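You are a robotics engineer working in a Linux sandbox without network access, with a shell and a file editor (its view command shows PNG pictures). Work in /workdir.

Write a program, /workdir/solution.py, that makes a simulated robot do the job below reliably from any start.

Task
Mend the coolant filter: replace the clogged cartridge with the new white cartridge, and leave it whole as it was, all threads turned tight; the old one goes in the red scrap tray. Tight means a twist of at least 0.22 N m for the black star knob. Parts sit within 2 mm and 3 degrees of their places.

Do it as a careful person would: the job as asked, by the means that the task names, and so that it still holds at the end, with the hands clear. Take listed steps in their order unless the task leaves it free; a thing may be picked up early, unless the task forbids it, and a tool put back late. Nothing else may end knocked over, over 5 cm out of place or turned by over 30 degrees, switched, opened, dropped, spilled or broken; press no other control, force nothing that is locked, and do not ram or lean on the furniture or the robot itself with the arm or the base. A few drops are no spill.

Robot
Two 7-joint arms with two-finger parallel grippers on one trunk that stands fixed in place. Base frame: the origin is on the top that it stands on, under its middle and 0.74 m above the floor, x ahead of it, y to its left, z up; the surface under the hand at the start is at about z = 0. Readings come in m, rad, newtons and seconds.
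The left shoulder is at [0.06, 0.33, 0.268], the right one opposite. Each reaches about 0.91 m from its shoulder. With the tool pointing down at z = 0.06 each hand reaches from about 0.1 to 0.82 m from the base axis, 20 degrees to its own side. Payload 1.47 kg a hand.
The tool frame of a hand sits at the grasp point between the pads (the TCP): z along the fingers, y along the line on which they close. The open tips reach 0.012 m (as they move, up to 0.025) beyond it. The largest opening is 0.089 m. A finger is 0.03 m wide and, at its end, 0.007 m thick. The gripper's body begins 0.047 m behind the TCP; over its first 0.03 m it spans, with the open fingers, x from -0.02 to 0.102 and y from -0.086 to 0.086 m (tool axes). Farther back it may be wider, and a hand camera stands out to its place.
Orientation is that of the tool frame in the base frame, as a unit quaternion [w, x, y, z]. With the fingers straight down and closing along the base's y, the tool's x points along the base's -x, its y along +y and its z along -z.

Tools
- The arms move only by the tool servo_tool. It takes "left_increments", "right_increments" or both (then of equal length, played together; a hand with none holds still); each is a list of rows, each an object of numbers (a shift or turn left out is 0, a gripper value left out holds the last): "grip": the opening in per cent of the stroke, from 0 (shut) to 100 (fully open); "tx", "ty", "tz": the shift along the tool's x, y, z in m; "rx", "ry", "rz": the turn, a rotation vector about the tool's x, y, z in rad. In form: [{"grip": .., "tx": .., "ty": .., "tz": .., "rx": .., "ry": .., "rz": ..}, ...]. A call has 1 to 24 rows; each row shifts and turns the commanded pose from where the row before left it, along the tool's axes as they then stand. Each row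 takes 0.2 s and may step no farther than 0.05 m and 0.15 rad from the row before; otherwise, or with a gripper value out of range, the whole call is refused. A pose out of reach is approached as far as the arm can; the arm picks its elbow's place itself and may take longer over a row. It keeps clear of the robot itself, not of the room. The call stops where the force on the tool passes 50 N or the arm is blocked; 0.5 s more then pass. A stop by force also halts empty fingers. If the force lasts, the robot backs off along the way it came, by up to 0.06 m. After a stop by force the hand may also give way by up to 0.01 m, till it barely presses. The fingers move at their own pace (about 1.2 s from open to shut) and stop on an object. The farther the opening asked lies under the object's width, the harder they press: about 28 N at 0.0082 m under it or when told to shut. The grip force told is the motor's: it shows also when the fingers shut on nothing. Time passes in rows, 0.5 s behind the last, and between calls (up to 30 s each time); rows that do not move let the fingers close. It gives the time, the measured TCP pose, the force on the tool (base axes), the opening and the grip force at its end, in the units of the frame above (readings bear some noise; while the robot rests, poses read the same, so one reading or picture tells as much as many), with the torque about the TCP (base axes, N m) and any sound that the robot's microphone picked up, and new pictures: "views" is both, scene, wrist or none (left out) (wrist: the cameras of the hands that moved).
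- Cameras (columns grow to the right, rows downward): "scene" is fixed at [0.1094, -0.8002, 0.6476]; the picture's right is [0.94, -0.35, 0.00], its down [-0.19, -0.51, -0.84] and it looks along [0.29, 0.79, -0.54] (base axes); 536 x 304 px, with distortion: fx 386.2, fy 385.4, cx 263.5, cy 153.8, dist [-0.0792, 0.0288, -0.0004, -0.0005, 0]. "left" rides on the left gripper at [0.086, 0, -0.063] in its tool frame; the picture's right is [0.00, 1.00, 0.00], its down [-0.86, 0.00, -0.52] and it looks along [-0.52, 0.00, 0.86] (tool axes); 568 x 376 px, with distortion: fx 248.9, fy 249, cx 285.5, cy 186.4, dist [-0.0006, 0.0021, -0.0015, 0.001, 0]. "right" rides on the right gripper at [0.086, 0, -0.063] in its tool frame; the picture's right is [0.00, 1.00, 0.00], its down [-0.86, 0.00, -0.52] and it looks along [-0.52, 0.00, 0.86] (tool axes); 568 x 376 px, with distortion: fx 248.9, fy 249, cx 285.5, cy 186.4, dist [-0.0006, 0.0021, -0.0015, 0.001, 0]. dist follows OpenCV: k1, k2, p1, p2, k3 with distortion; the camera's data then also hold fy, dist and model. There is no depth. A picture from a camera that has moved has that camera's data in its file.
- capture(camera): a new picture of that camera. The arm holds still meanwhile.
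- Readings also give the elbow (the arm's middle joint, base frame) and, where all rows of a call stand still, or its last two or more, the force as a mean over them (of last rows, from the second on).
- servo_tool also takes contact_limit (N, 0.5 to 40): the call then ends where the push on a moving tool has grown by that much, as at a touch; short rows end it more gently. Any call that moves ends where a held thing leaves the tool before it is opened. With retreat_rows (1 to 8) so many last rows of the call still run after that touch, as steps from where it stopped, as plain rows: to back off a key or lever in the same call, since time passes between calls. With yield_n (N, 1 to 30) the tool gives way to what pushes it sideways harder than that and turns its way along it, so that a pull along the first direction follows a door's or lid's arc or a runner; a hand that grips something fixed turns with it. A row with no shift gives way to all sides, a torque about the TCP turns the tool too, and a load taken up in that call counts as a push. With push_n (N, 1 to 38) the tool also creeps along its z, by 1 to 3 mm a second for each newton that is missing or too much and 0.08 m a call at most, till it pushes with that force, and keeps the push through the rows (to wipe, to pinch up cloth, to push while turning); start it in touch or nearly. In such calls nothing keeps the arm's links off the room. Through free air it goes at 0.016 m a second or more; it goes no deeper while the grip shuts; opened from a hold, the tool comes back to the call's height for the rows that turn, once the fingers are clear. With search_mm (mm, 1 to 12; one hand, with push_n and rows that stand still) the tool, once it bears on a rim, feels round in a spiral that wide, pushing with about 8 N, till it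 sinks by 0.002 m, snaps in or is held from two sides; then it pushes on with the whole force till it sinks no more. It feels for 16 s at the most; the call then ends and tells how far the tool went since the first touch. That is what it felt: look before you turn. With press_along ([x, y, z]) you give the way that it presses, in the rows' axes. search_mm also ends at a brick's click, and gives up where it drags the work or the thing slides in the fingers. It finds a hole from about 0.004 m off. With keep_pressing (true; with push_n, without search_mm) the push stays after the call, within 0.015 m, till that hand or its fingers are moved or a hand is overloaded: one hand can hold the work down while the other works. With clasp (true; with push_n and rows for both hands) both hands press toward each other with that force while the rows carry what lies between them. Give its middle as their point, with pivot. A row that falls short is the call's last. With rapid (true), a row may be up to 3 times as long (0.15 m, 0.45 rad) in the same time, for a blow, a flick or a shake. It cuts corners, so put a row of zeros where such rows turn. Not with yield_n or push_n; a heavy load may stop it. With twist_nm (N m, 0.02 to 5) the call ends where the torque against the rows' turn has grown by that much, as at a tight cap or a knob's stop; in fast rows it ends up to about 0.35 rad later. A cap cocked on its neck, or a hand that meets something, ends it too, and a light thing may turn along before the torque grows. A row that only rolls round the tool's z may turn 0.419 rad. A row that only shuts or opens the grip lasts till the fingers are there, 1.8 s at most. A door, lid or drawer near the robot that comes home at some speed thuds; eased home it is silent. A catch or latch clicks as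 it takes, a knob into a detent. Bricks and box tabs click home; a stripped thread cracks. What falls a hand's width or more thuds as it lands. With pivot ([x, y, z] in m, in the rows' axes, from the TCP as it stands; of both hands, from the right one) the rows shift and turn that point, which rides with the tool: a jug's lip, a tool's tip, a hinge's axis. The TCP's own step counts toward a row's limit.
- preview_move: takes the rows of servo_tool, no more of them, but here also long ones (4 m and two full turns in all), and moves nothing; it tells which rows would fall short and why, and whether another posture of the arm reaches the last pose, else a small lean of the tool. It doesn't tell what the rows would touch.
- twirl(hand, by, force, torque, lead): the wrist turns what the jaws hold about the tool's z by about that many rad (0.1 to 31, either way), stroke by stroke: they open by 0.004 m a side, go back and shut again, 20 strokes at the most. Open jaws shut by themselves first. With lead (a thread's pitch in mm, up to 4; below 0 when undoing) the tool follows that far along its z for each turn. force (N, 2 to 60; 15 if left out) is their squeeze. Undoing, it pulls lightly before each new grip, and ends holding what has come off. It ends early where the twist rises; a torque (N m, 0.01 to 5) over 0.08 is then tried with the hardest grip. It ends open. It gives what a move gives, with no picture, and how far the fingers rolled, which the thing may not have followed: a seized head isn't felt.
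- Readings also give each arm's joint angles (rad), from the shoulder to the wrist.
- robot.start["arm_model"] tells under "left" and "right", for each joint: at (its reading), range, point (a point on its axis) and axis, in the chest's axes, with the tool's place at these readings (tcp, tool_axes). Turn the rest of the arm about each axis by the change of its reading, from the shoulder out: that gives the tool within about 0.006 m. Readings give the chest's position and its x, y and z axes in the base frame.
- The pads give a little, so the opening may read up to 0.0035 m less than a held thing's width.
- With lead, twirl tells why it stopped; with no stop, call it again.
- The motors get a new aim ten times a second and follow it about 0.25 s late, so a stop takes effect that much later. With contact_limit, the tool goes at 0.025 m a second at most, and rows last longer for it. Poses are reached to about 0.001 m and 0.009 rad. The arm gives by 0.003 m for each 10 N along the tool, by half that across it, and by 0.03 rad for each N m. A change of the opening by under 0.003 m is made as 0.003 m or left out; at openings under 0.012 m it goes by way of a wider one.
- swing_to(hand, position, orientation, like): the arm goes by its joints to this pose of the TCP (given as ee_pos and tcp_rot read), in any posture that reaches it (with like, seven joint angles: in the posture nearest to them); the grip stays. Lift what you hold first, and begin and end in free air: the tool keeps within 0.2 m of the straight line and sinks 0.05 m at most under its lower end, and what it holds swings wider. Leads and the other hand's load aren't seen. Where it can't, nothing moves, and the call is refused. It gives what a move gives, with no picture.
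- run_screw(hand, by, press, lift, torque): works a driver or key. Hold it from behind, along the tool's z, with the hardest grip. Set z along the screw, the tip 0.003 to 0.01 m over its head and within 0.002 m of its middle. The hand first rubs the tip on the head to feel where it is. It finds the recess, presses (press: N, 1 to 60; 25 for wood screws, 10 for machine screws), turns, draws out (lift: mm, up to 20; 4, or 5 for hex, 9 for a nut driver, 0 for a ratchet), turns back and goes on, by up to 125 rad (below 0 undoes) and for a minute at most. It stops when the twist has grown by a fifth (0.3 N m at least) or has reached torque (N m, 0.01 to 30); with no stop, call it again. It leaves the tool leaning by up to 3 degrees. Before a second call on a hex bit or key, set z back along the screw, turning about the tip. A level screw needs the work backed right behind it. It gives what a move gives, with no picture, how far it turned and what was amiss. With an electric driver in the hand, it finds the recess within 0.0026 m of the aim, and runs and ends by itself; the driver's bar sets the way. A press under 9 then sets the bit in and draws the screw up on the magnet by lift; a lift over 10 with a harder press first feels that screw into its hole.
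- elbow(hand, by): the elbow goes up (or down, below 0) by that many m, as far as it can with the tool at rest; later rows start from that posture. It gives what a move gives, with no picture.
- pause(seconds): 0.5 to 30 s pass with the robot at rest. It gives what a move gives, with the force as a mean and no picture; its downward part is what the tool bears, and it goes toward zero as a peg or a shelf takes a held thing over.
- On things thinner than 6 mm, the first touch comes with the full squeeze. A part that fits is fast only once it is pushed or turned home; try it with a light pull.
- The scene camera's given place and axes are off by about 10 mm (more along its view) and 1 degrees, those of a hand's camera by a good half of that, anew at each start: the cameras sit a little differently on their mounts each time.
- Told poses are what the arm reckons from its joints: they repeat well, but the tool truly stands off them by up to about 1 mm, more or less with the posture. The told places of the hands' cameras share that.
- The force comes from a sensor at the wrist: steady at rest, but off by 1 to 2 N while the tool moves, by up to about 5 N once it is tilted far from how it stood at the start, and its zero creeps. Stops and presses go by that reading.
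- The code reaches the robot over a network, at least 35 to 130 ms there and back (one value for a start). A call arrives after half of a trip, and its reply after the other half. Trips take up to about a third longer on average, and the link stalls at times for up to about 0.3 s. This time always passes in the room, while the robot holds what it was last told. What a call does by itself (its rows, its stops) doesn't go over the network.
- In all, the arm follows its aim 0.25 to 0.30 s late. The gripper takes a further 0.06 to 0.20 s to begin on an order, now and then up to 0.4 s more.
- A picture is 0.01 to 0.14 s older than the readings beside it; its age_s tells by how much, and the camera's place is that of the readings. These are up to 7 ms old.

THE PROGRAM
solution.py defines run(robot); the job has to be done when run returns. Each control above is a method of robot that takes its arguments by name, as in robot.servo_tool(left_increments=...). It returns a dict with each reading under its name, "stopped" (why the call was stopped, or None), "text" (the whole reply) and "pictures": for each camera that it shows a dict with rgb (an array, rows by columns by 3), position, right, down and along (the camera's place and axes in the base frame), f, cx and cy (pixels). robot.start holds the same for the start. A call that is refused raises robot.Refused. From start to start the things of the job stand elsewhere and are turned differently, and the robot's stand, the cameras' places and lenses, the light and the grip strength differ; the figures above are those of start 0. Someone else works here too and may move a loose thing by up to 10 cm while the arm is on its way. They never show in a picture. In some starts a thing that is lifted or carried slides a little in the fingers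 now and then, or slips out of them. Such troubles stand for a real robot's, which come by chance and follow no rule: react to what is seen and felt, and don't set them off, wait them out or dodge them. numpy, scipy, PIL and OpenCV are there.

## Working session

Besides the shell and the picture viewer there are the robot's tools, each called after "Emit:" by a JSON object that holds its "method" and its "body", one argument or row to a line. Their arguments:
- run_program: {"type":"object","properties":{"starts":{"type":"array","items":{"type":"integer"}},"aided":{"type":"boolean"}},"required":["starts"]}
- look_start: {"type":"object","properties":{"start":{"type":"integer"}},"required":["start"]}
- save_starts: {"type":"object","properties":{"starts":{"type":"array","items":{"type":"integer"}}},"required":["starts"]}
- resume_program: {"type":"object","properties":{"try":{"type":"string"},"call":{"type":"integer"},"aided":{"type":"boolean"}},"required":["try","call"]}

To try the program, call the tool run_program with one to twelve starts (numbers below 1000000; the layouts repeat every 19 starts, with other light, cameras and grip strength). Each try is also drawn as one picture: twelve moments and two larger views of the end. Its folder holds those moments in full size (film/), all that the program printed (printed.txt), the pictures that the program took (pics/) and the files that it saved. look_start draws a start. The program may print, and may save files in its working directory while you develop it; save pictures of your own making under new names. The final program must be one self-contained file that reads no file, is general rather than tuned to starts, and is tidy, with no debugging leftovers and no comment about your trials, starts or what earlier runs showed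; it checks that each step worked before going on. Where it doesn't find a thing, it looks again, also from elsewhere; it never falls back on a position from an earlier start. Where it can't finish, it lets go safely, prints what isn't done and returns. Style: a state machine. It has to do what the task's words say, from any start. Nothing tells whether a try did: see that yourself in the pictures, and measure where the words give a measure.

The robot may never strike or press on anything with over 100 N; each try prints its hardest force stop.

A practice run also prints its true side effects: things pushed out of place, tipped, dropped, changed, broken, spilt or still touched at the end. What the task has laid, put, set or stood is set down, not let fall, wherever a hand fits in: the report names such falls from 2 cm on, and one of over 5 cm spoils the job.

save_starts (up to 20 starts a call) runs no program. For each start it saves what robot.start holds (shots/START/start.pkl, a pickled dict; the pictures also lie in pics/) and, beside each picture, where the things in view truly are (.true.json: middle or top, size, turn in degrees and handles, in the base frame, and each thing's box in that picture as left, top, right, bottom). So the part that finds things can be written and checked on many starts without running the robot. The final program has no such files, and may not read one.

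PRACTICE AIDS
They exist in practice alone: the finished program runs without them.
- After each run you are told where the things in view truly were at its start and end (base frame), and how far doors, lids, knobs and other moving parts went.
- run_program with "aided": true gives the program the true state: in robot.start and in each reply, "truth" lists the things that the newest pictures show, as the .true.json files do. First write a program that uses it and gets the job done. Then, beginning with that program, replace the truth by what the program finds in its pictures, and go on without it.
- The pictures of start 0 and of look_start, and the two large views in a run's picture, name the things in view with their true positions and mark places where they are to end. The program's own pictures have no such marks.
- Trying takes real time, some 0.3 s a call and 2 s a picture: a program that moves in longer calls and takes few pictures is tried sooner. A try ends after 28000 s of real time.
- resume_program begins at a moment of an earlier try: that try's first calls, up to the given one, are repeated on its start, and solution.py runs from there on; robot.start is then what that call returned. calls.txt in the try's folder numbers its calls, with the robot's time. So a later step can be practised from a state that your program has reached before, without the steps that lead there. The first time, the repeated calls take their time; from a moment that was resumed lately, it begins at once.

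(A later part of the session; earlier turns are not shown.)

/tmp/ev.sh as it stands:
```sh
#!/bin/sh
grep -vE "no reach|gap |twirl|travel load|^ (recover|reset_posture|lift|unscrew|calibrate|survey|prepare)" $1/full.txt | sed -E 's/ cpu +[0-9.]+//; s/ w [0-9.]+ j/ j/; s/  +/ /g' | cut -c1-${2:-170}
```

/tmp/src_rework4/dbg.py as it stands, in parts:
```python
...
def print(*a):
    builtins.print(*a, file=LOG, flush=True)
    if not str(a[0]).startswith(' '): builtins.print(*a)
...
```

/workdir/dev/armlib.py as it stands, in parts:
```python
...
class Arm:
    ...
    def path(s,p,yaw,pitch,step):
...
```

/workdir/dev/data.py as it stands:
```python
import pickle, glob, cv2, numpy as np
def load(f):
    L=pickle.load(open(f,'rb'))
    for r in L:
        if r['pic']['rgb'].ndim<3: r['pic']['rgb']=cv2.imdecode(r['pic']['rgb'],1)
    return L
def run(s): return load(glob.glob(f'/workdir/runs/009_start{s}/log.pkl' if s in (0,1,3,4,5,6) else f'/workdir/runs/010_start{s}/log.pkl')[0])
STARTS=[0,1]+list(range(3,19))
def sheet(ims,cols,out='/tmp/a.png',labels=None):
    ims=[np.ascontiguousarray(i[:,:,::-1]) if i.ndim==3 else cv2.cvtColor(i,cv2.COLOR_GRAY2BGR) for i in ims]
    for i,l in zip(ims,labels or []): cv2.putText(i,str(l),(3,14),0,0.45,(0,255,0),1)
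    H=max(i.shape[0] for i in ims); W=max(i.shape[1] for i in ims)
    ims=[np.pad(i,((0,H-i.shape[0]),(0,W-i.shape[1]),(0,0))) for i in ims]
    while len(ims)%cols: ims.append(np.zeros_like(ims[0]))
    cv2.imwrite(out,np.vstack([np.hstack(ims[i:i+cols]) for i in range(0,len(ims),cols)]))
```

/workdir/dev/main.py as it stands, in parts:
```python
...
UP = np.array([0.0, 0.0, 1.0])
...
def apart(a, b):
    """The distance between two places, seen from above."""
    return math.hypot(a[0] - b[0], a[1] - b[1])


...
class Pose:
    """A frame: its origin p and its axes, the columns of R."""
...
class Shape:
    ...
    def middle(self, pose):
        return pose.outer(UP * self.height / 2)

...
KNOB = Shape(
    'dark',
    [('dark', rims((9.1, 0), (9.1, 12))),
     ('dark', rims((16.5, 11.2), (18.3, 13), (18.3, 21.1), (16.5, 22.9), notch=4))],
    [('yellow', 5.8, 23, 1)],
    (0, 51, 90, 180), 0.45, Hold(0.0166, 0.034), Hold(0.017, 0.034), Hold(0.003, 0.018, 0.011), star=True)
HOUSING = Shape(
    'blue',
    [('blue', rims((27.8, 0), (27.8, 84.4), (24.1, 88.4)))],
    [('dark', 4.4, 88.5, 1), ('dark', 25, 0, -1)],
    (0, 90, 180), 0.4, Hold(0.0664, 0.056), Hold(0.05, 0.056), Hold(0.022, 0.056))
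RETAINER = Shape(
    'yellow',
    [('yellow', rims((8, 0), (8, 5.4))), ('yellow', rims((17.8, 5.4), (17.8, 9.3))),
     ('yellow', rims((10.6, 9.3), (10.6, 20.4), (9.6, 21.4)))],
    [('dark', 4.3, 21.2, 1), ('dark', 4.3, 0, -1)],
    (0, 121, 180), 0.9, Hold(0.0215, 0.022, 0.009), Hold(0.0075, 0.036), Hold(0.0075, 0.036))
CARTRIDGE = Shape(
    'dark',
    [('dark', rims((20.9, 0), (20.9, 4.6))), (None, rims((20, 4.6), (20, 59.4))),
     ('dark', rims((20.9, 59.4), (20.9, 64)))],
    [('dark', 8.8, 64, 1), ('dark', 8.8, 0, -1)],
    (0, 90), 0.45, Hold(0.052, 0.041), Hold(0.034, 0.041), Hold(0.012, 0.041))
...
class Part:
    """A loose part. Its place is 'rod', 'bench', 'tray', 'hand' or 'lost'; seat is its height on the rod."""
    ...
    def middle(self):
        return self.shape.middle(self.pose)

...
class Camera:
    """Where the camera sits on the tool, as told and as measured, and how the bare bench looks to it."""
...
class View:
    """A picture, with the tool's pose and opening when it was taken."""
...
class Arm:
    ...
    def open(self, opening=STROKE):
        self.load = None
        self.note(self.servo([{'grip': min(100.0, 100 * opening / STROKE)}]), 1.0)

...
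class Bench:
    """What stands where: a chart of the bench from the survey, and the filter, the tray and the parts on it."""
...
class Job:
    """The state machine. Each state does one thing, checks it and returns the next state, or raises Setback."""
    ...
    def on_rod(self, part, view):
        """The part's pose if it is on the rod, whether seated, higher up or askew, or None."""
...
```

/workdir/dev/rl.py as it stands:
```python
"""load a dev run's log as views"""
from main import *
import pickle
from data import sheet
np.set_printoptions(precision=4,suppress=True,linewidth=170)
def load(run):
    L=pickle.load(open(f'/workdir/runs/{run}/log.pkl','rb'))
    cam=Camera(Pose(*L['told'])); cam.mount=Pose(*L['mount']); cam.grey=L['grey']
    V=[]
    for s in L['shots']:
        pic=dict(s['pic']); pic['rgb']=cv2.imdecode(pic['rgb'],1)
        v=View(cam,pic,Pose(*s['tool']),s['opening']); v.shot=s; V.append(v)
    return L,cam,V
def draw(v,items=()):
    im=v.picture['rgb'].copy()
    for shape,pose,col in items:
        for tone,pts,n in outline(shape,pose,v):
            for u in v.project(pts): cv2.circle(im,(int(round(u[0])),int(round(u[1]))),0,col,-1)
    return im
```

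Emit:
{"method": "run_program", "body": {
  "starts": [242,243,244,245,246,247,248,249,250,251,252,253],
  "aided": true
}}

```text
start 242: the program ran to its end; ended at 1252 s after 519 calls; force stops 0; side effects: none; picture: runs/033_start242/film.png
truly, at the start (base frame, m): white cartridge middle [0.264, -0.374, 0.032], turned -152.0 degrees; blue filter housing middle [0.26, -0.05, 0.087], turned -90.0 degrees; black star knob middle [0.26, -0.05, 0.143], turned -90.0 degrees; scrap top [0.224, 0.235, 0.004], turned -108.0 degrees; leaflet middle [0.514, 0.006, 0.133], turned -77.0 degrees
truly, at the end (base frame, m): white cartridge middle [0.26, -0.05, 0.074], turned -120.0 degrees; blue filter housing middle [0.26, -0.05, 0.087], turned -45.0 degrees; black star knob middle [0.26, -0.05, 0.142], turned -141.0 degrees; clogged cartridge middle [0.224, 0.236, 0.036], turned -73.0 degrees; scrap top [0.224, 0.235, 0.004], turned -108.0 degrees; leaflet middle [0.514, 0.006, 0.133], turned -77.0 degrees
new cartridge: it slipped out of the fingers
housing: it slipped out of the fingers
housing: it slipped out of the fingers
housing: it slipped out of the fingers
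housing: it slipped out of the fingers
Done: the new cartridge is in, the knob is tight and the clogged cartridge is in the tray.

start 243: the program ran to its end; ended at 1006 s after 368 calls; force stops 0; side effects: none; picture: runs/033_start243/film.png
truly, at the start (base frame, m): white cartridge middle [0.369, -0.164, 0.032], turned -96.0 degrees; blue filter housing middle [0.26, -0.1, 0.087], turned -90.0 degrees; black star knob middle [0.26, -0.1, 0.143], turned -90.0 degrees; scrap top [0.363, 0.135, 0.004], turned -98.0 degrees; leaflet middle [0.586, -0.195, 0.133], turned -99.0 degrees; red scrap tray middle [0.363, 0.135, 0.018], turned -98.0 degrees
truly, at the end (base frame, m): white cartridge middle [0.26, -0.1, 0.074], turned -60.0 degrees; blue filter housing middle [0.26, -0.099, 0.087], turned -84.0 degrees; black star knob middle [0.26, -0.1, 0.142], turned -87.0 degrees; clogged cartridge middle [0.364, 0.136, 0.036], turned -72.0 degrees; scrap top [0.363, 0.135, 0.004], turned -98.0 degrees; leaflet middle [0.587, -0.195, 0.133], turned -99.0 degrees
star knob: it slipped out of the fingers
housing: it slipped out of the fingers
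star knob: it slipped out of the fingers
star knob: it is not where it was expected
Done: the new cartridge is in, the knob is tight and the clogged cartridge is in the tray.

start 244: the program ran to its end; ended at 1131 s after 431 calls; force stops 0; side effects: none; picture: runs/033_start244/film.png
truly, at the start (base frame, m): white cartridge middle [0.366, 0.0, 0.032], turned -83.0 degrees; blue filter housing middle [0.26, -0.05, 0.087], turned -90.0 degrees; black star knob middle [0.26, -0.05, 0.143], turned -90.0 degrees; scrap top [0.273, 0.248, 0.004], turned -52.0 degrees; leaflet middle [0.628, -0.147, 0.133], turned -109.0 degrees; red scrap tray middle [0.273, 0.248, 0.018], turned -52.0 degrees
truly, at the end (base frame, m): white cartridge middle [0.26, -0.05, 0.074], turned -84.0 degrees; blue filter housing middle [0.26, -0.05, 0.087], turned -133.0 degrees; black star knob middle [0.26, -0.05, 0.142], turned 16.0 degrees; clogged cartridge middle [0.271, 0.246, 0.036], turned -82.0 degrees; scrap top [0.273, 0.248, 0.004], turned -52.0 degrees
housing: it slipped out of the fingers
housing: it slipped out of the fingers
clogged cartridge: it slipped out of the fingers
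star knob: it slipped out of the fingers
star knob: it slipped out of the fingers
Done: the new cartridge is in, the knob is tight and the clogged cartridge is in the tray.

start 245: the program ran to its end; ended at 2333 s after 832 calls; force stops 0; side effects: none; picture: runs/033_start245/film.png
truly, at the start (base frame, m): white cartridge middle [0.189, -0.167, 0.032], turned 46.0 degrees; blue filter housing middle [0.26, 0.0, 0.087], turned -90.0 degrees; black star knob middle [0.26, 0.0, 0.143], turned -90.0 degrees; scrap top [0.235, 0.165, 0.004], turned -91.0 degrees; red scrap tray middle [0.235, 0.165, 0.018], turned -91.0 degrees; leaflet middle [0.631, 0.029, 0.133], turned -86.0 degrees
truly, at the end (base frame, m): white cartridge middle [0.262, 0.005, 0.085], turned 64.0 degrees; yellow retainer middle [0.421, 0.08, 0.011], turned -108.0 degrees; blue filter housing middle [0.32, -0.22, 0.045], turned -129.0 degrees; black star knob middle [0.401, -0.12, 0.012], turned -126.0 degrees; clogged cartridge middle [0.241, 0.17, 0.036], turned -90.0 degrees; scrap top [0.235, 0.165, 0.004], turned -91.0 degrees; blue soft jaw middle [0.51, -0.62, 0.012], turned -83.0 degrees
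new cartridge: it slipped out of the fingers
new cartridge: it is not where it was expected
new cartridge: it is nowhere in sight
new cartridge: it is not where it was expected
new cartridge: there is no clear way to the place
new cartridge: it is not where it was expected
new cartridge: it is not where it was expected
new cartridge: there is no clear way to the place
new cartridge: there is no clear way to the place
new cartridge: there is no clear way to the place
Not done: new cartridge onto the filter, retainer onto the filter, housing onto the filter, star knob onto the filter, knob tightened.

start 246: the program ran to its end; ended at 921 s after 321 calls; force stops 0; side effects: none; picture: runs/033_start246/film.png
truly, at the start (base frame, m): white cartridge middle [0.025, -0.19, 0.032], turned -69.0 degrees; blue filter housing middle [0.21, 0.0, 0.087], turned -90.0 degrees; black star knob middle [0.21, 0.0, 0.143], turned -90.0 degrees; scrap top [0.284, 0.251, 0.004], turned -115.0 degrees; leaflet middle [0.507, -0.139, 0.133], turned -91.0 degrees; red scrap tray middle [0.284, 0.251, 0.018], turned -115.0 degrees
truly, at the end (base frame, m): blue filter housing middle [0.21, 0.0, 0.087], turned -90.0 degrees; black star knob middle [0.21, 0.0, 0.142], turned -130.0 degrees; clogged cartridge middle [0.285, 0.25, 0.036], turned -95.0 degrees; scrap top [0.284, 0.251, 0.004], turned -115.0 degrees; leaflet middle [0.507, -0.139, 0.133], turned -91.0 degrees
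retainer: it slipped out of the fingers
retainer: it slipped out of the fingers
Done: the new cartridge is in, the knob is tight and the clogged cartridge is in the tray.

start 247: the program ran to its end; ended at 1205 s after 462 calls; force stops 0; side effects: none; picture: runs/033_start247/film.png
truly, at the start (base frame, m): white cartridge middle [0.13, -0.182, 0.032], turned -103.0 degrees; blue filter housing middle [0.21, -0.05, 0.087], turned -90.0 degrees; black star knob middle [0.21, -0.05, 0.143], turned -90.0 degrees; scrap top [0.309, 0.129, 0.004], turned -104.0 degrees; red scrap tray middle [0.309, 0.129, 0.018], turned -104.0 degrees; leaflet middle [0.578, -0.14, 0.133], turned -86.0 degrees
truly, at the end (base frame, m): blue filter housing middle [0.21, -0.049, 0.087], turned -158.0 degrees; black star knob middle [0.21, -0.05, 0.142], turned -110.0 degrees; clogged cartridge middle [0.31, 0.131, 0.036], turned -90.0 degrees; scrap top [0.309, 0.129, 0.004], turned -104.0 degrees; red scrap tray middle [0.309, 0.129, 0.018], turned -104.0 degrees
star knob: it slipped out of the fingers
star knob: it slipped out of the fingers
star knob: it slipped out of the fingers
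retainer: it slipped out of the fingers
housing: it slipped out of the fingers
housing: it slipped out of the fingers
Done: the new cartridge is in, the knob is tight and the clogged cartridge is in the tray.

start 248: the program ran to its end; ended at 2268 s after 837 calls; force stops 0; side effects: cf clogged was dropped, not set down; picture: runs/033_start248/film.png
truly, at the start (base frame, m): white cartridge middle [0.084, 0.04, 0.032], turned -68.0 degrees; blue filter housing middle [0.21, 0.0, 0.087], turned -90.0 degrees; black star knob middle [0.21, 0.0, 0.143], turned -90.0 degrees; scrap top [0.294, 0.18, 0.004], turned -75.0 degrees; red scrap tray middle [0.294, 0.18, 0.018], turned -75.0 degrees; leaflet middle [0.514, -0.098, 0.133], turned -95.0 degrees
truly, at the end (base frame, m): blue filter housing middle [0.21, 0.001, 0.087], turned -112.0 degrees; black star knob middle [0.21, 0.0, 0.142], turned -135.0 degrees; clogged cartridge middle [0.231, 0.071, 0.047], turned -50.0 degrees; scrap top [0.294, 0.18, 0.004], turned -75.0 degrees; red scrap tray middle [0.294, 0.18, 0.018], turned -75.0 degrees; leaflet middle [0.514, -0.098, 0.133], turned -95.0 degrees
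clogged cartridge: it slipped out of the fingers
clogged cartridge: it is not where it was expected
clogged cartridge: it is not where it was expected
clogged cartridge: it is not where it was expected
clogged cartridge: it is not where it was expected
clogged cartridge: it is not where it was expected
housing: it slipped out of the fingers
housing: it slipped out of the fingers
Done: the new cartridge is in, the knob is tight and the clogged cartridge is in the tray.

start 249: the program ran to its end; ended at 914 s after 339 calls; force stops 0; side effects: none; picture: runs/033_start249/film.png
truly, at the start (base frame, m): white cartridge middle [0.259, -0.307, 0.032], turned -78.0 degrees; blue filter housing middle [0.26, -0.05, 0.087], turned -90.0 degrees; black star knob middle [0.26, -0.05, 0.143], turned -90.0 degrees; scrap top [0.245, 0.246, 0.004], turned -125.0 degrees; leaflet middle [0.552, -0.049, 0.133], turned -78.0 degrees; red scrap tray middle [0.245, 0.246, 0.018], turned -125.0 degrees
truly, at the end (base frame, m): white cartridge middle [0.26, -0.05, 0.074], turned -42.0 degrees; blue filter housing middle [0.261, -0.05, 0.087], turned -90.0 degrees; black star knob middle [0.26, -0.05, 0.142], turned -143.0 degrees; clogged cartridge middle [0.244, 0.246, 0.036], turned -73.0 degrees; scrap top [0.245, 0.246, 0.004], turned -125.0 degrees; leaflet middle [0.552, -0.049, 0.133], turned -78.0 degrees
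retainer: it slipped out of the fingers
retainer: it is not where it was expected
retainer: it slipped out of the fingers
Done: the new cartridge is in, the knob is tight and the clogged cartridge is in the tray.

start 250: the program ran to its end; ended at 2251 s after 804 calls; force stops 0; side effects: none; picture: runs/033_start250/film.png
truly, at the start (base frame, m): white cartridge middle [0.152, -0.206, 0.032], turned -123.0 degrees; blue filter housing middle [0.26, -0.05, 0.087], turned -90.0 degrees; black star knob middle [0.26, -0.05, 0.143], turned -90.0 degrees; scrap top [0.158, 0.122, 0.004], turned -111.0 degrees; leaflet middle [0.605, -0.063, 0.133], turned -111.0 degrees; red scrap tray middle [0.158, 0.122, 0.018], turned -111.0 degrees
truly, at the end (base frame, m): white cartridge middle [0.256, -0.046, 0.085], turned -117.0 degrees; blue filter housing middle [0.32, -0.24, 0.045], turned -126.0 degrees; black star knob middle [0.42, 0.041, 0.012], turned -125.0 degrees; clogged cartridge middle [0.159, 0.12, 0.036], turned -54.0 degrees; scrap top [0.158, 0.122, 0.004], turned -111.0 degrees; red scrap tray middle [0.158, 0.122, 0.018], turned -111.0 degrees
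new cartridge: it slipped out of the fingers
new cartridge: it is not where it was expected
new cartridge: it is not where it was expected
new cartridge: it is not where it was expected
new cartridge: the fingertips did not meet it
new cartridge: there is no clear way to the place
new cartridge: it is not where it was expected
new cartridge: it is not where it was expected
new cartridge: it is not where it was expected
Not done: new cartridge onto the filter, retainer onto the filter, housing onto the filter, star knob onto the filter, knob tightened.

start 251: the program ran to its end; ended at 1298 s after 508 calls; force stops 0; side effects: none; picture: runs/033_start251/film.png
truly, at the start (base frame, m): white cartridge middle [0.22, -0.274, 0.032], turned -176.0 degrees; blue filter housing middle [0.26, -0.15, 0.087], turned -90.0 degrees; black star knob middle [0.26, -0.15, 0.143], turned -90.0 degrees; scrap top [0.306, 0.047, 0.004], turned -122.0 degrees; leaflet middle [0.549, -0.055, 0.133], turned -97.0 degrees; ear defenders middle [0.67, -0.65, 0.041], turned -80.0 degrees; red scrap tray middle [0.306, 0.047, 0.018], turned -122.0 degrees
truly, at the end (base frame, m): blue filter housing middle [0.26, -0.15, 0.087], turned -95.0 degrees; black star knob middle [0.26, -0.15, 0.142], turned 121.0 degrees; clogged cartridge middle [0.305, 0.045, 0.036], turned -72.0 degrees; scrap top [0.306, 0.047, 0.004], turned -122.0 degrees; leaflet middle [0.549, -0.055, 0.133], turned -97.0 degrees; red scrap tray middle [0.306, 0.047, 0.018], turned -122.0 degrees
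star knob: it slipped out of the fingers
housing: it slipped out of the fingers
housing: it is not where it was expected
retainer: it slipped out of the fingers
retainer: it slipped out of the fingers
retainer: it slipped out of the fingers
retainer: it slipped out of the fingers
new cartridge: it slipped out of the fingers
Done: the new cartridge is in, the knob is tight and the clogged cartridge is in the tray.

start 252: the program ran to its end; ended at 1008 s after 394 calls; force stops 0; side effects: none; picture: runs/033_start252/film.png
truly, at the start (base frame, m): white cartridge middle [0.282, -0.161, 0.032], turned -173.0 degrees; blue filter housing middle [0.21, -0.15, 0.087], turned -90.0 degrees; black star knob middle [0.21, -0.15, 0.143], turned -90.0 degrees; scrap top [0.173, 0.123, 0.004], turned -124.0 degrees; leaflet middle [0.482, -0.186, 0.133], turned -71.0 degrees
truly, at the end (base frame, m): blue filter housing middle [0.21, -0.15, 0.087], turned -134.0 degrees; black star knob middle [0.21, -0.15, 0.142], turned -114.0 degrees; clogged cartridge middle [0.175, 0.125, 0.036], turned -54.0 degrees; scrap top [0.173, 0.123, 0.004], turned -124.0 degrees; leaflet middle [0.486, -0.185, 0.133], turned -71.0 degrees
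housing: it slipped out of the fingers
housing: it slipped out of the fingers
housing: it slipped out of the fingers
Done: the new cartridge is in, the knob is tight and the clogged cartridge is in the tray.

start 253: the program ran to its end; ended at 820 s after 269 calls; force stops 0; side effects: none; picture: runs/033_start253/film.png
truly, at the start (base frame, m): white cartridge middle [0.327, -0.203, 0.032], turned 91.0 degrees; blue filter housing middle [0.26, -0.05, 0.087], turned -90.0 degrees; black star knob middle [0.26, -0.05, 0.143], turned -90.0 degrees; scrap top [0.216, 0.19, 0.004], turned -53.0 degrees; leaflet middle [0.56, 0.078, 0.133], turned -109.0 degrees; red scrap tray middle [0.216, 0.19, 0.018], turned -53.0 degrees
truly, at the end (base frame, m): white cartridge middle [0.26, -0.05, 0.074], turned 110.0 degrees; blue filter housing middle [0.261, -0.05, 0.087], turned -87.0 degrees; black star knob middle [0.26, -0.05, 0.142], turned -122.0 degrees; clogged cartridge middle [0.216, 0.19, 0.036], turned -72.0 degrees; scrap top [0.216, 0.19, 0.004], turned -53.0 degrees; leaflet middle [0.56, 0.078, 0.133], turned -109.0 degrees; red scrap tray middle [0.216, 0.19, 0.018], turned -53.0 degrees
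retainer: it slipped out of the fingers
Done: the new cartridge is in, the knob is tight and the clogged cartridge is in the tray.
```

```bash
cd /workdir/runs; /tmp/ev.sh 033_start245 170 | sed -n '/DROP/,$p' | head -24; echo; /tmp/ev.sh 033_start250 170 | sed -n '/DROP/,$p' | head -24; echo; /tmp/ev.sh 033_start248 170 | sed -n '/DROP/,$p' | head -75
```

```text
 DROP new cartridge insert [0.259 0. 0.229 0. 0. ]
 insert new cartridge t 409 [ 0.26 0.001 0.228 -0.002 0.002] j [0.8, -0.3, 0.2, 2.3, 0.1, 1.1, -2.2]
new cartridge: it slipped out of the fingers
 hover [0.26 0. 0.108 0. 0. ] room 39
 on_rod #37 NONE true [0.262, 0.005, 0.085] tilt 0 
 locate new cartridge t 414 [ 0.26 0. 0.158 -0.001 0. ] j [0.8, -0.2, 0.2, 2.5, 0.0, 0.9, -2.1]
new cartridge: it is not where it was expected
 locate new cartridge t 419 [ 0.26 0. 0.25 -0.002 0. ] j [0.8, -0.3, 0.2, 2.3, 0.1, 1.2, -2.2]
 ranked 0.39 [0.144 0.114 0.021] tilt 93.6 err [-118.1, 108.8, -64.1] true tilt 0
 on_rod #41 NONE true [0.262, 0.005, 0.085] tilt 0 
 ranked 0.53 [0.286 0.079 0.02 ] tilt 93.1 err [23.8, 74.2, -64.9] true tilt 0
 ranked 0.55 [0.286 0.079 0.02 ] tilt 93.1 err [23.8, 74.2, -64.9] true tilt 0
 ranked 0.58 [0.27 0.041 0.021] tilt 90.9 err [8.3, 36.2, -64.1] true tilt 0
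 ranked 0.58 [ 0.597 -0.511 0.021] tilt 89.2 err [334.6, -516.1, -64.1] true tilt 0
 ranked 0.58 [ 0.597 -0.511 0.021] tilt 89.2 err [334.6, -516.1, -64.1] true tilt 0
 search new cartridge t 627 [ 0.25 -0.62 0.26 -6.432 0.349] j [-1.5, -0.3, 0.6, 2.2, -0.1, 1.4, 2.4]
new cartridge: it is nowhere in sight
 locate new cartridge t 646 [ 0.25 -0.62 0.26 -6.432 0.349] j [-1.5, -0.3, 0.6, 2.2, -0.1, 1.4, 2.4]
 ranked 0.43 [0.324 0.148 0.021] tilt 89.3 err [62.0, 142.5, -64.1] true tilt 0
 on_rod #60 NONE true [0.262, 0.005, 0.085] tilt 0 
 ranked 0.63 [ 0.269 -0.044 0.02 ] tilt 91.6 err [7.4, -48.5, -64.6] true tilt 0
 ranked 0.65 [ 0.269 -0.044 0.02 ] tilt 91.6 err [7.4, -48.5, -64.6] true tilt 0
 ranked 0.65 [0.324 0.148 0.021] tilt 89.3 err [62.0, 142.5, -64.1] true tilt 0
 ranked 0.65 [0.324 0.148 0.021] tilt 89.3 err [62.0, 142.5, -64.1] true tilt 0

 DROP new cartridge insert [ 0.26 -0.05 0.229 -0.314 0. ]
 insert new cartridge t 457 [ 0.261 -0.05 0.23 -0.313 0.003] j [0.7, -0.4, 0.2, 2.5, 0.1, 1.1, -2.0]
new cartridge: it slipped out of the fingers
 hover [ 0.26 -0.05 0.108 -0.314 0. ] room 39
 on_rod #41 NONE true [0.256, -0.046, 0.085] tilt 0 
 locate new cartridge t 462 [ 0.26 -0.05 0.158 -0.314 -0.001] j [0.7, -0.3, 0.2, 2.6, 0.1, 0.9, -2.0]
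new cartridge: it is not where it was expected
 locate new cartridge t 467 [ 0.26 -0.05 0.25 -0.314 -0.002] j [0.7, -0.5, 0.2, 2.4, 0.1, 1.2, -2.0]
 ranked 0.46 [ 0.323 -0.234 0.021] tilt 88.9 err [66.8, -187.9, -63.7] true tilt 0
 on_rod #45 NONE true [0.256, -0.046, 0.085] tilt 0 
 ranked 0.86 [0.079 0.036 0.021] tilt 92.6 err [-177.4, 81.5, -64.5] true tilt 0
 ranked 0.84 [0.079 0.036 0.021] tilt 92.6 err [-177.4, 81.5, -64.5] true tilt 0
 ranked 0.91 [0.075 0.039 0.021] tilt 88.6 err [-181.1, 85.4, -64.2] true tilt 0
 ranked 0.91 [0.075 0.039 0.021] tilt 88.6 err [-181.1, 85.4, -64.2] true tilt 0
 ranked 0.91 [0.075 0.039 0.021] tilt 88.6 err [-181.1, 85.4, -64.2] true tilt 0
 search new cartridge t 685 [ 0.25 -0.619 0.261 -6.234 0.35 ] j [-1.6, -0.4, 0.7, 2.2, -0.1, 1.4, 2.1]
 hover [0.08 0.049 0.027 1.089 1.13 ] room -25
 spot #61 NONE true [0.256, -0.046, 0.085] tilt 0 
 locate new cartridge t 725 [0.08 0.049 0.297 1.091 1.128] j [1.1, 0.6, 0.3, 1.3, 0.3, 2.4, -2.7]
new cartridge: it is not where it was expected
 locate new cartridge t 727 [0.08 0.049 0.298 1.091 1.127] j [1.1, 0.6, 0.3, 1.3, 0.3, 2.4, -2.7]
 ranked 0.53 [0.101 0.217 0.021] tilt 85.8 err [-155.2, 263.1, -63.9] true tilt 0
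 on_rod #65 NONE true [0.256, -0.046, 0.085] tilt 0 
 ranked 0.62 [ 0.251 -0.091 0.02 ] tilt 92.2 err [-5.4, -44.9, -64.9] true tilt 0

 DROP clogged cartridge discard [0.232 0.045 0.226 0.001 0.001]
 discard clogged cartridge t 392 [ 0.253 0.09 0.165 -0.004 0. ] j [0.8, 0.1, 0.4, 2.2, -0.0, 0.9, -2.0]
clogged cartridge: it slipped out of the fingers
 locate clogged cartridge t 396 [ 0.253 0.09 0.25 -0.004 -0. ] j [0.7, -0.0, 0.4, 2.0, 0.0, 1.2, -2.0]
 ranked 0.68 [0.239 0.068 0.021] tilt 90.1 err [8.0, -2.9, -26.3] true tilt 60
 on_rod #34 NONE true [0.231, 0.071, 0.047] tilt 60 
 ranked 0.79 [0.348 0.142 0.021] tilt 90.5 err [116.6, 71.3, -26.1] true tilt 60
 ranked 0.80 [0.232 0.081 0.021] tilt 90.5 err [0.8, 9.5, -26.1] true tilt 60
 ranked 0.90 [0.246 0.081 0.032] tilt 0.0 err [14.8, 10.0, -15.0] true tilt 60
 ranked 0.90 [0.246 0.081 0.032] tilt 0.0 err [14.8, 10.0, -15.0] true tilt 60 UNSEEN
 ranked 0.90 [0.246 0.081 0.032] tilt 0.0 err [14.8, 10.0, -15.0] true tilt 60 UNSEEN
 search clogged cartridge t 598 [ 0.25 -0.62 0.26 -6.33 0.349] j [-1.2, -0.3, 0.3, 2.2, -0.2, 1.4, 2.3]
 hover [ 0.246 0.081 0.066 -2.199 0. ] room 9
 spot #50 NONE true [0.231, 0.071, 0.047] tilt 60 
 locate clogged cartridge t 628 [ 0.246 0.081 0.116 -2.199 -0. ] j [0.3, 0.1, 0.8, 2.3, -0.2, 0.8, 0.3]
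clogged cartridge: it is not where it was expected
 locate clogged cartridge t 635 [ 0.246 0.081 0.25 -2.2 -0. ] j [0.3, -0.1, 0.8, 2.1, 0.1, 1.2, 0.1]
 ranked 0.81 [0.347 0.142 0.021] tilt 90.5 err [115.9, 71.5, -26.1] true tilt 60
 on_rod #54 NONE true [0.231, 0.071, 0.047] tilt 60 
 ranked 0.85 [0.235 0.075 0.021] tilt 91.3 err [4.4, 4.0, -26.0] true tilt 60
 ranked 0.86 [0.235 0.075 0.021] tilt 91.3 err [4.4, 4.0, -26.0] true tilt 60
 ranked 1.00 [0.252 0.23 0.025] tilt 90.4 err [20.9, 159.3, -22.1] true tilt 60
 ranked 1.00 [0.252 0.23 0.025] tilt 90.4 err [20.9, 159.3, -22.1] true tilt 60 UNSEEN
 ranked 1.00 [0.252 0.23 0.025] tilt 90.4 err [20.9, 159.3, -22.1] true tilt 60 UNSEEN
 search clogged cartridge t 837 [ 0.25 -0.62 0.26 -6.434 0.35 ] j [-1.6, -0.3, 0.7, 2.2, -0.1, 1.4, 2.4]
 hover [ 0.254 0.231 0.039 -2.898 0. ] room -9
 spot #70 NONE true [0.231, 0.071, 0.047] tilt 60 
 locate clogged cartridge t 869 [ 0.254 0.231 0.089 -2.897 0. ] j [0.9, 0.6, 0.4, 1.7, -0.3, 0.9, 1.2]
clogged cartridge: it is not where it was expected
 locate clogged cartridge t 878 [ 0.254 0.231 0.25 -2.898 -0.001] j [0.9, 0.4, 0.4, 1.4, -0.2, 1.3, 1.1]
 ranked 0.74 [0.243 0.217 0.025] tilt 88.8 err [11.8, 145.5, -22.1] true tilt 60
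 on_rod #74 NONE true [0.231, 0.071, 0.047] tilt 60 
 ranked 0.79 [0.235 0.078 0.021] tilt 89.9 err [4.3, 6.9, -26.1] true tilt 60
 ranked 0.80 [0.235 0.078 0.021] tilt 89.9 err [4.3, 6.9, -26.1] true tilt 60
 ranked 0.79 [0.235 0.078 0.021] tilt 89.9 err [4.3, 6.9, -26.1] true tilt 60
 ranked 0.79 [0.235 0.078 0.021] tilt 89.9 err [4.3, 6.9, -26.1] true tilt 60 UNSEEN
 ranked 0.79 [0.235 0.078 0.021] tilt 89.9 err [4.3, 6.9, -26.1] true tilt 60 UNSEEN
 search clogged cartridge t 1070 [ 0.25 -0.62 0.26 -6.231 0.351] j [-1.6, -0.4, 0.7, 2.2, -0.1, 1.4, 2.1]
 hover [ 0.24 0.079 0.033 -2.862 -0.5 ] room -13
 spot #90 NONE true [0.231, 0.071, 0.047] tilt 60 
 locate clogged cartridge t 1098 [ 0.24 0.079 0.083 -2.863 -0.5 ] j [0.4, 0.5, 0.7, 2.0, 0.1, 1.2, 0.7]
clogged cartridge: it is not where it was expected
 locate clogged cartridge t 1107 [ 0.24 0.079 0.25 -2.863 -0.5 ] j [0.4, 0.3, 0.7, 1.7, 0.2, 1.6, 0.8]
 ranked 1.05 [0.251 0.231 0.025] tilt 90.4 err [20.4, 160.4, -22.1] true tilt 60
 on_rod #94 NONE true [0.231, 0.071, 0.047] tilt 60 
 ranked 1.05 [0.251 0.231 0.025] tilt 90.4 err [20.4, 160.4, -22.1] true tilt 60
 ranked 1.05 [0.251 0.231 0.025] tilt 90.4 err [20.4, 160.4, -22.1] true tilt 60
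 ranked 1.10 [0.251 0.231 0.025] tilt 90.4 err [20.4, 160.4, -22.1] true tilt 60
 ranked 1.10 [0.251 0.231 0.025] tilt 90.4 err [20.4, 160.4, -22.1] true tilt 60 UNSEEN
 ranked 1.10 [0.251 0.231 0.025] tilt 90.4 err [20.4, 160.4, -22.1] true tilt 60 UNSEEN
 search clogged cartridge t 1320 [ 0.25 -0.621 0.26 -6.331 0.351] j [-1.3, -0.3, 0.4, 2.2, -0.2, 1.4, 2.3]
 hover [ 0.246 0.23 0.038 -2.908 0.26 ] room -9
 spot #110 NONE true [0.231, 0.071, 0.047] tilt 60 
 locate clogged cartridge t 1352 [ 0.246 0.231 0.136 -2.909 0.26 ] j [1.0, 0.4, 0.3, 1.8, -0.5, 0.9, 1.4]
clogged cartridge: it is not where it was expected
 locate clogged cartridge t 1358 [ 0.247 0.231 0.25 -2.909 0.26 ] j [1.0, 0.3, 0.4, 1.6, -0.4, 1.1, 1.3]
 ranked 0.71 [0.253 0.232 0.021] tilt 93.0 err [21.9, 161.3, -26.1] true tilt 60
 on_rod #114 NONE true [0.231, 0.071, 0.047] tilt 60 
 ranked 0.71 [0.253 0.232 0.021] tilt 93.0 err [21.9, 161.3, -26.1] true tilt 60
 ranked 0.71 [0.253 0.232 0.021] tilt 93.0 err [21.9, 161.3, -26.1] true tilt 60
 ranked 0.81 [0.222 0.054 0.021] tilt 89.0 err [-8.6, -17.0, -26.1] true tilt 60
 ranked 0.81 [0.222 0.054 0.021] tilt 89.0 err [-8.6, -17.0, -26.1] true tilt 60 UNSEEN
 ranked 0.81 [0.222 0.054 0.021] tilt 89.0 err [-8.6, -17.0, -26.1] true tilt 60 UNSEEN
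 search clogged cartridge t 1551 [ 0.25 -0.62 0.26 -6.431 0.347] j [-1.6, -0.3, 0.7, 2.2, -0.1, 1.4, 2.3]
 hover [ 0.214 0.054 0.033 -3.154 0.5 ] room -26
 spot #130 NONE true [0.231, 0.071, 0.047] tilt 60 
 locate clogged cartridge t 1578 [ 0.214 0.054 0.18 -3.154 0.501] j [1.0, -0.2, 0.4, 2.4, -0.6, 0.9, 1.8]
clogged cartridge: it is not where it was expected
 locate clogged cartridge t 1582 [ 0.214 0.054 0.25 -3.154 0.501] j [1.1, -0.3, 0.3, 2.3, -0.5, 1.0, 1.6]
 ranked 1.11 [0.252 0.228 0.025] tilt 91.7 err [21.1, 156.7, -22.1] true tilt 60
 on_rod #134 NONE true [0.231, 0.071, 0.047] tilt 60 
 ranked 1.11 [0.252 0.228 0.025] tilt 91.7 err [21.1, 156.7, -22.1] true tilt 60
 ranked 1.11 [0.252 0.228 0.025] tilt 91.7 err [21.1, 156.7, -22.1] true tilt 60
 ranked 1.11 [0.252 0.228 0.025] tilt 91.7 err [21.1, 156.7, -22.1] true tilt 60
 ranked 1.11 [0.252 0.228 0.025] tilt 91.7 err [21.1, 156.7, -22.1] true tilt 60 UNSEEN
```

```bash
cd /workdir/dev; cat > w3.py <<'E'
from rl import *
ims=[]
for run,idx in (('033_start245',(37,41)),('033_start250',(41,45)),('033_start248',(50,90))):
    L,cam,V=load(run)
    for i in idx: ims.append(V[i].picture['rgb'])
im=np.vstack([np.hstack(ims[k:k+2]) for k in (0,2,4)])
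cv2.imwrite('/tmp/w3.png',im[...,::-1])
E
python w3.py
```

```text
(no output)
```

View /tmp/w3.png

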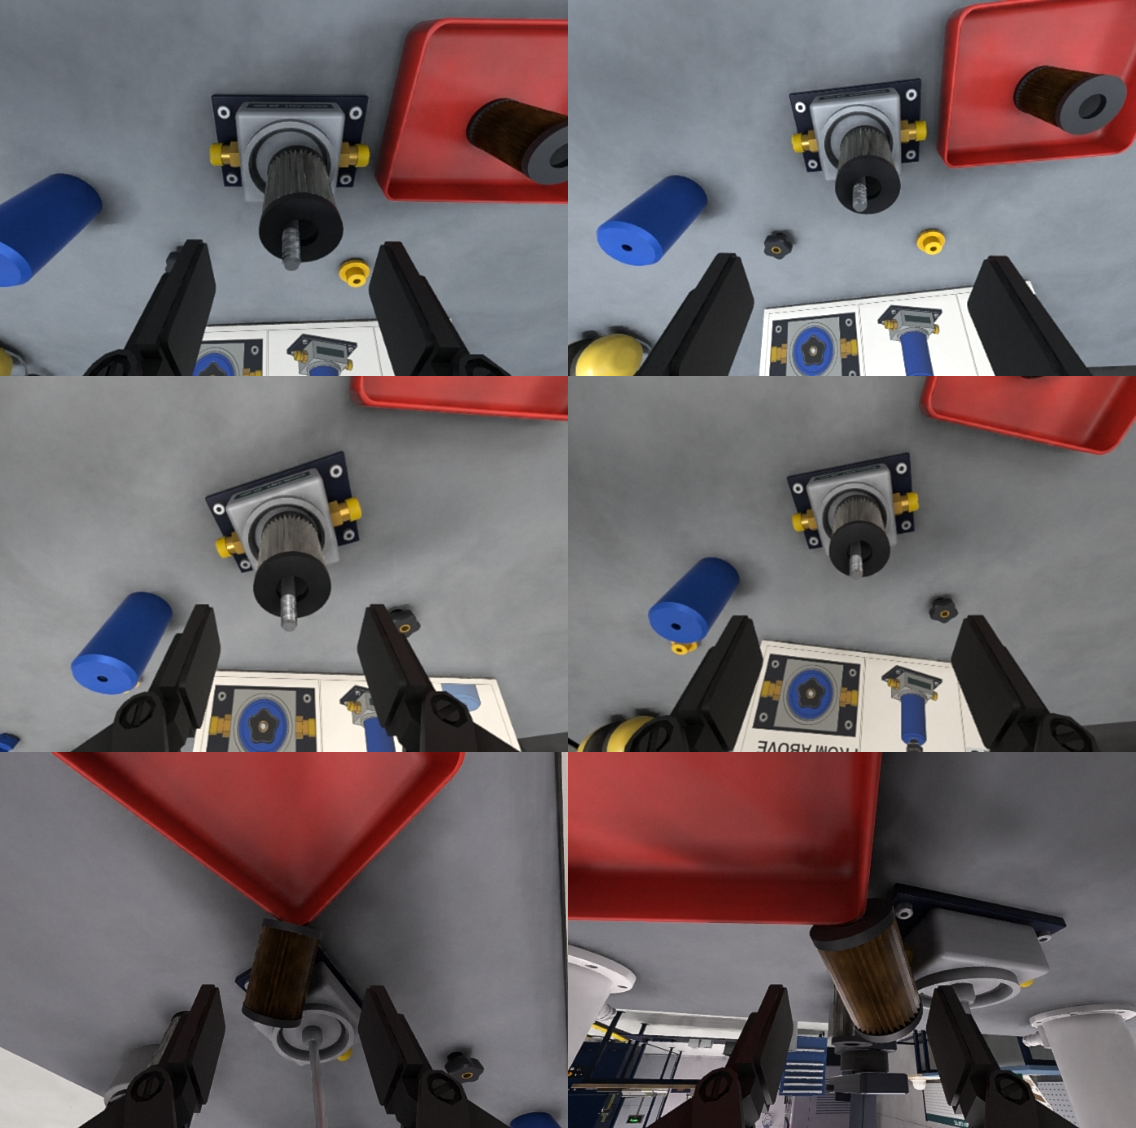

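```bash
cd /workdir/dev; cat u3.py | head -50; cat > w4.py <<'E'
"""on_rod regression: every logged view taken for on_rod"""
import sys,glob,os,re,time
from rl import *
NAMES = {'star knob': 'black star knob', 'housing': 'blue filter housing', 'retainer': 'yellow retainer', 'clogged cartridge': 'clogged cartridge', 'new cartridge': 'white cartridge'}
SH={'star knob':(KNOB,.131),'housing':(HOUSING,.042),'retainer':(RETAINER,.101),'clogged cartridge':(CARTRIDGE,.042),'new cartridge':(CARTRIDGE,.042)}
cases=[]
for d in sorted(glob.glob('/workdir/runs/0[23]*')):
    if not os.path.exists(d+'/log.pkl') or int(os.path.basename(d)[:3])<24: continue
    idx=[int(m) for m in re.findall(r'on_rod #(\d+)',open(d+'/full.txt').read())]
    L=pickle.load(open(d+'/log.pkl','rb')); T={}
    for i,s in enumerate(L['shots']):
        T.update({t['name']:t for t in s['truth']})
        if i in idx and NAMES[s['part']] in T:
            cases.append((os.path.basename(d),i,s,{k:v for k,v in L.items() if k!='shots'},T[NAMES[s['part']]],NAMES[s['part']] in [t['name'] for t in s['truth']]))
odd=[];plain=[];empty=[]
for c in cases:
    t=c[4]; sh,seat=SH[c[2]['part']]; off=apart(t['centre'],c[3]['rod']); h=t['centre'][2]-sh.height/2-seat
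    (empty if off>0.03 or not c[5] else plain if off<0.002 and h<0.002 else odd).append(c)
print(len(odd),len(plain),len(empty))
rng=np.random.default_rng(0)
pick=lambda l,n:[l[i] for i in rng.permutation(len(l))[:n]]
pickle.dump(dict(odd=odd,plain=pick(plain,150),empty=pick(empty,60)),open('/tmp/onrod.pkl','wb'))
E
python w4.py
```

```text
"""collect search events: finds per view, with truth"""
from rl import *
import glob,os,sys,time
NAMES = {'star knob': 'black star knob', 'housing': 'blue filter housing', 'retainer': 'yellow retainer', 'clogged cartridge': 'clogged cartridge', 'new cartridge': 'white cartridge'}
def job_for(L,cam,V):
    j=Job.__new__(Job); j.camera=cam; j.tries=0
    j.knob = Part('star knob', KNOB, 0.131); j.housing = Part('housing', HOUSING, BASE_TOP); j.retainer = Part('retainer', RETAINER, 0.101)
    j.old = Part('clogged cartridge', CARTRIDGE, BASE_TOP); j.new = Part('new cartridge', CARTRIDGE, BASE_TOP, 'lost')
    j.bench = Bench([j.knob, j.housing, j.retainer, j.old, j.new])
    j.overview=[v for v in V if v.shot['state']=='survey']; j.closeups=[v for v in V if v.shot['state']=='calibrate']
    j.bench.rod=L['rod']; j.bench.tray=find_tray(j.overview,HOME,.5); j.bench.chart(j.overview); j.steps=[(j.knob,'bench')]
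    j.take_stock(); return j
def events(run):
    L,cam,V=load(run); j=None; i=0; T={}
    while i<len(V):
        s=V[i].shot
        if s['state']!='search':
            T.update({t['name']:t for t in s['truth']}); i+=1; continue
        k=i
        while k<len(V) and V[k].shot['state']=='search' and k-i<13: T.update({t['name']:t for t in V[k].shot['truth']}); k+=1
        if j is None: j=job_for(L,cam,V)
        part=next(p for p in j.bench.parts if p.name==s['part'])
        for p in j.bench.parts:
            t=T.get(NAMES[p.name]); p.place='rod'
            if t and apart(t['centre'],j.bench.rod)>.02: p.place='bench'; p.pose=p.shape.resting(np.array(t['centre']),0)
        part.place='lost'; part.pose=Pose(*s['pose'])
        seen=any(t['name']==NAMES[part.name] for v in V[i:k] for t in v.shot['truth'])
        yield j,part,V[i:k],T.get(NAMES[part.name]),seen,i
        i=k
if __name__=='__main__':
    out={}
    runs=sorted(os.path.basename(r) for r in glob.glob('/workdir/runs/0[12][90]_start*') if os.path.basename(r)[:3] in('019','020'))[int(sys.argv[1])::2]
    for run in runs:
        n=collections=None; last=None
        for j,part,W,t,seen,i in events(run):
            key=(part.name,tuple(t['centre']) if t else None)
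            if key==last: continue
            last=key
            t0=time.process_time()
            finds=[j.sightings(part,v,v.tool.p,.25 if n<3 else .35,part.shape.rests,8) for n,v in enumerate(W)]
            out[run,i]=[[(s,p.p,p.R) for s,p in f] for f in finds]
            print(run,i,part.name,len(W),'%.0fs'%(time.process_time()-t0),flush=True)
    pickle.dump(out,open('/tmp/finds%s.pkl'%sys.argv[1],'wb'))
35 523 68
```

```bash
cd /workdir/dev; cat > w5.py <<'E'
import sys,time
from rl import *
SH={'star knob':(KNOB,.131),'housing':(HOUSING,.042),'retainer':(RETAINER,.101),'clogged cartridge':(CARTRIDGE,.042),'new cartridge':(CARTRIDGE,.042)}
C=pickle.load(open('/tmp/onrod.pkl','rb'))
def mk(c):
    run,i,s,L,t,seen=c
    cam=Camera(Pose(*L['told'])); cam.mount=Pose(*L['mount']); cam.grey=L['grey']
    pic=dict(s['pic']); pic['rgb']=cv2.imdecode(pic['rgb'],1)
    v=View(cam,pic,Pose(*s['tool']),s['opening'])
    job=Job.__new__(Job); job.bench=Bench([]); job.bench.rod=L['rod']
    return job,Part(s['part'],*SH[s['part']]),v
if __name__=='__main__':
  for kind in sys.argv[1:]:
    bad=0;t0=time.time()
    for c in C[kind]:
        job,part,v=mk(c); t=c[4]; p=job.on_rod(part,v)
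        true=np.array(t['centre'])-job.bench.rod-UP*(part.seat+part.shape.height/2)
        txt='NONE' if p is None else 'err %s tilt %.0f'%(((part.shape.middle(p)-t['centre'])*1e3).round(1),math.degrees(p.tilt))
        wrong=(p is not None) if kind=='empty' else p is None or np.linalg.norm(part.shape.middle(p)-t['centre'])>0.0025 or (kind=='plain' and (p.tilt>0.05 or p.p[2]>part.seat+0.0025))
        bad+=wrong
        if wrong or kind=='odd': print(kind,c[0],c[1],part.name,'true',(true*1e3).round(0),t['tilt'],txt,'WRONG' if wrong else '')
    print(kind,bad,'of',len(C[kind]),'%.2f s'%((time.time()-t0)/len(C[kind])))
E
python w5.py odd plain empty
```

```text
odd 030_start223 25 star knob true [ 0. -0.  8.] 0 err [-0.5  0.3  0.3] tilt 0 
odd 030_start223 26 star knob true [ 0. -0.  8.] 0 err [-0.5  0.5  0.2] tilt 0 
odd 030_start223 27 star knob true [ 0. -0.  8.] 0 err [-0.3  0.7 -0.1] tilt 0 
odd 031_start229 25 star knob true [ 11. -11.   1.] 0 NONE WRONG
odd 031_start229 32 star knob true [ 11. -11.   1.] 0 NONE WRONG
odd 031_start229 51 star knob true [ 11. -11.   1.] 0 NONE WRONG
odd 031_start229 67 star knob true [ 11. -11.   1.] 0 NONE WRONG
odd 031_start229 87 star knob true [ 11. -11.   1.] 0 NONE WRONG
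odd 031_start229 104 star knob true [ 11. -11.   1.] 0 NONE WRONG
odd 031_start229 123 star knob true [ 11. -11.   1.] 0 NONE WRONG
odd 032_start238 89 housing true [2. 1. 1.] 0 err [-1.4 -0.8 -0.3] tilt 0 
odd 032_start240 31 housing true [ 0.  3. 15.] 9 err [-0.3  0.3 -0.8] tilt 9 
odd 032_start240 32 housing true [ 0.  3. 15.] 9 err [ 0.4  0.2 -1. ] tilt 9 
odd 033_start245 37 new cartridge true [ 2.  5. 11.] 0 NONE WRONG
odd 033_start245 41 new cartridge true [ 2.  5. 11.] 0 NONE WRONG
odd 033_start245 60 new cartridge true [ 2.  5. 11.] 0 NONE WRONG
odd 033_start245 80 new cartridge true [ 2.  5. 11.] 0 NONE WRONG
odd 033_start245 99 new cartridge true [ 2.  5. 11.] 0 NONE WRONG
odd 033_start245 119 new cartridge true [ 2.  5. 11.] 0 NONE WRONG
odd 033_start245 139 new cartridge true [ 2.  5. 11.] 0 NONE WRONG
odd 033_start245 158 new cartridge true [ 2.  5. 11.] 0 NONE WRONG
odd 033_start245 176 new cartridge true [ 2.  5. 11.] 0 NONE WRONG
odd 033_start248 164 housing true [-4. -1. 14.] 9 err [ 0.4 -0.6  0.2] tilt 9 
odd 033_start248 165 housing true [-4. -1. 14.] 9 err [ 0.6 -0.3  0.4] tilt 9 
odd 033_start250 41 new cartridge true [-4.  4. 11.] 0 NONE WRONG
odd 033_start250 45 new cartridge true [-4.  4. 11.] 0 NONE WRONG
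odd 033_start250 65 new cartridge true [-4.  4. 11.] 0 NONE WRONG
odd 033_start250 85 new cartridge true [-4.  4. 11.] 0 NONE WRONG
odd 033_start250 104 new cartridge true [-4.  4. 11.] 0 NONE WRONG
odd 033_start250 123 new cartridge true [-4.  4. 11.] 0 NONE WRONG
odd 033_start250 143 new cartridge true [-4.  4. 11.] 0 NONE WRONG
odd 033_start250 163 new cartridge true [-4.  4. 11.] 0 NONE WRONG
odd 033_start251 30 housing true [-0. -1.  6.] 3 NONE WRONG
odd 033_start251 34 housing true [-0. -1.  6.] 3 err [0.1 1.5 0.5] tilt 0 
odd 033_start251 35 housing true [-0. -1.  6.] 3 err [0.1 1.3 0.7] tilt 0 
odd 25 of 35 0.17 s
plain 0 of 150 0.15 s
empty 025_start67 77 new cartridge true [  1.   0. 120.] 180 err [  -1.3    0.3 -120.1] tilt 0 WRONG
empty 1 of 60 0.14 s
```

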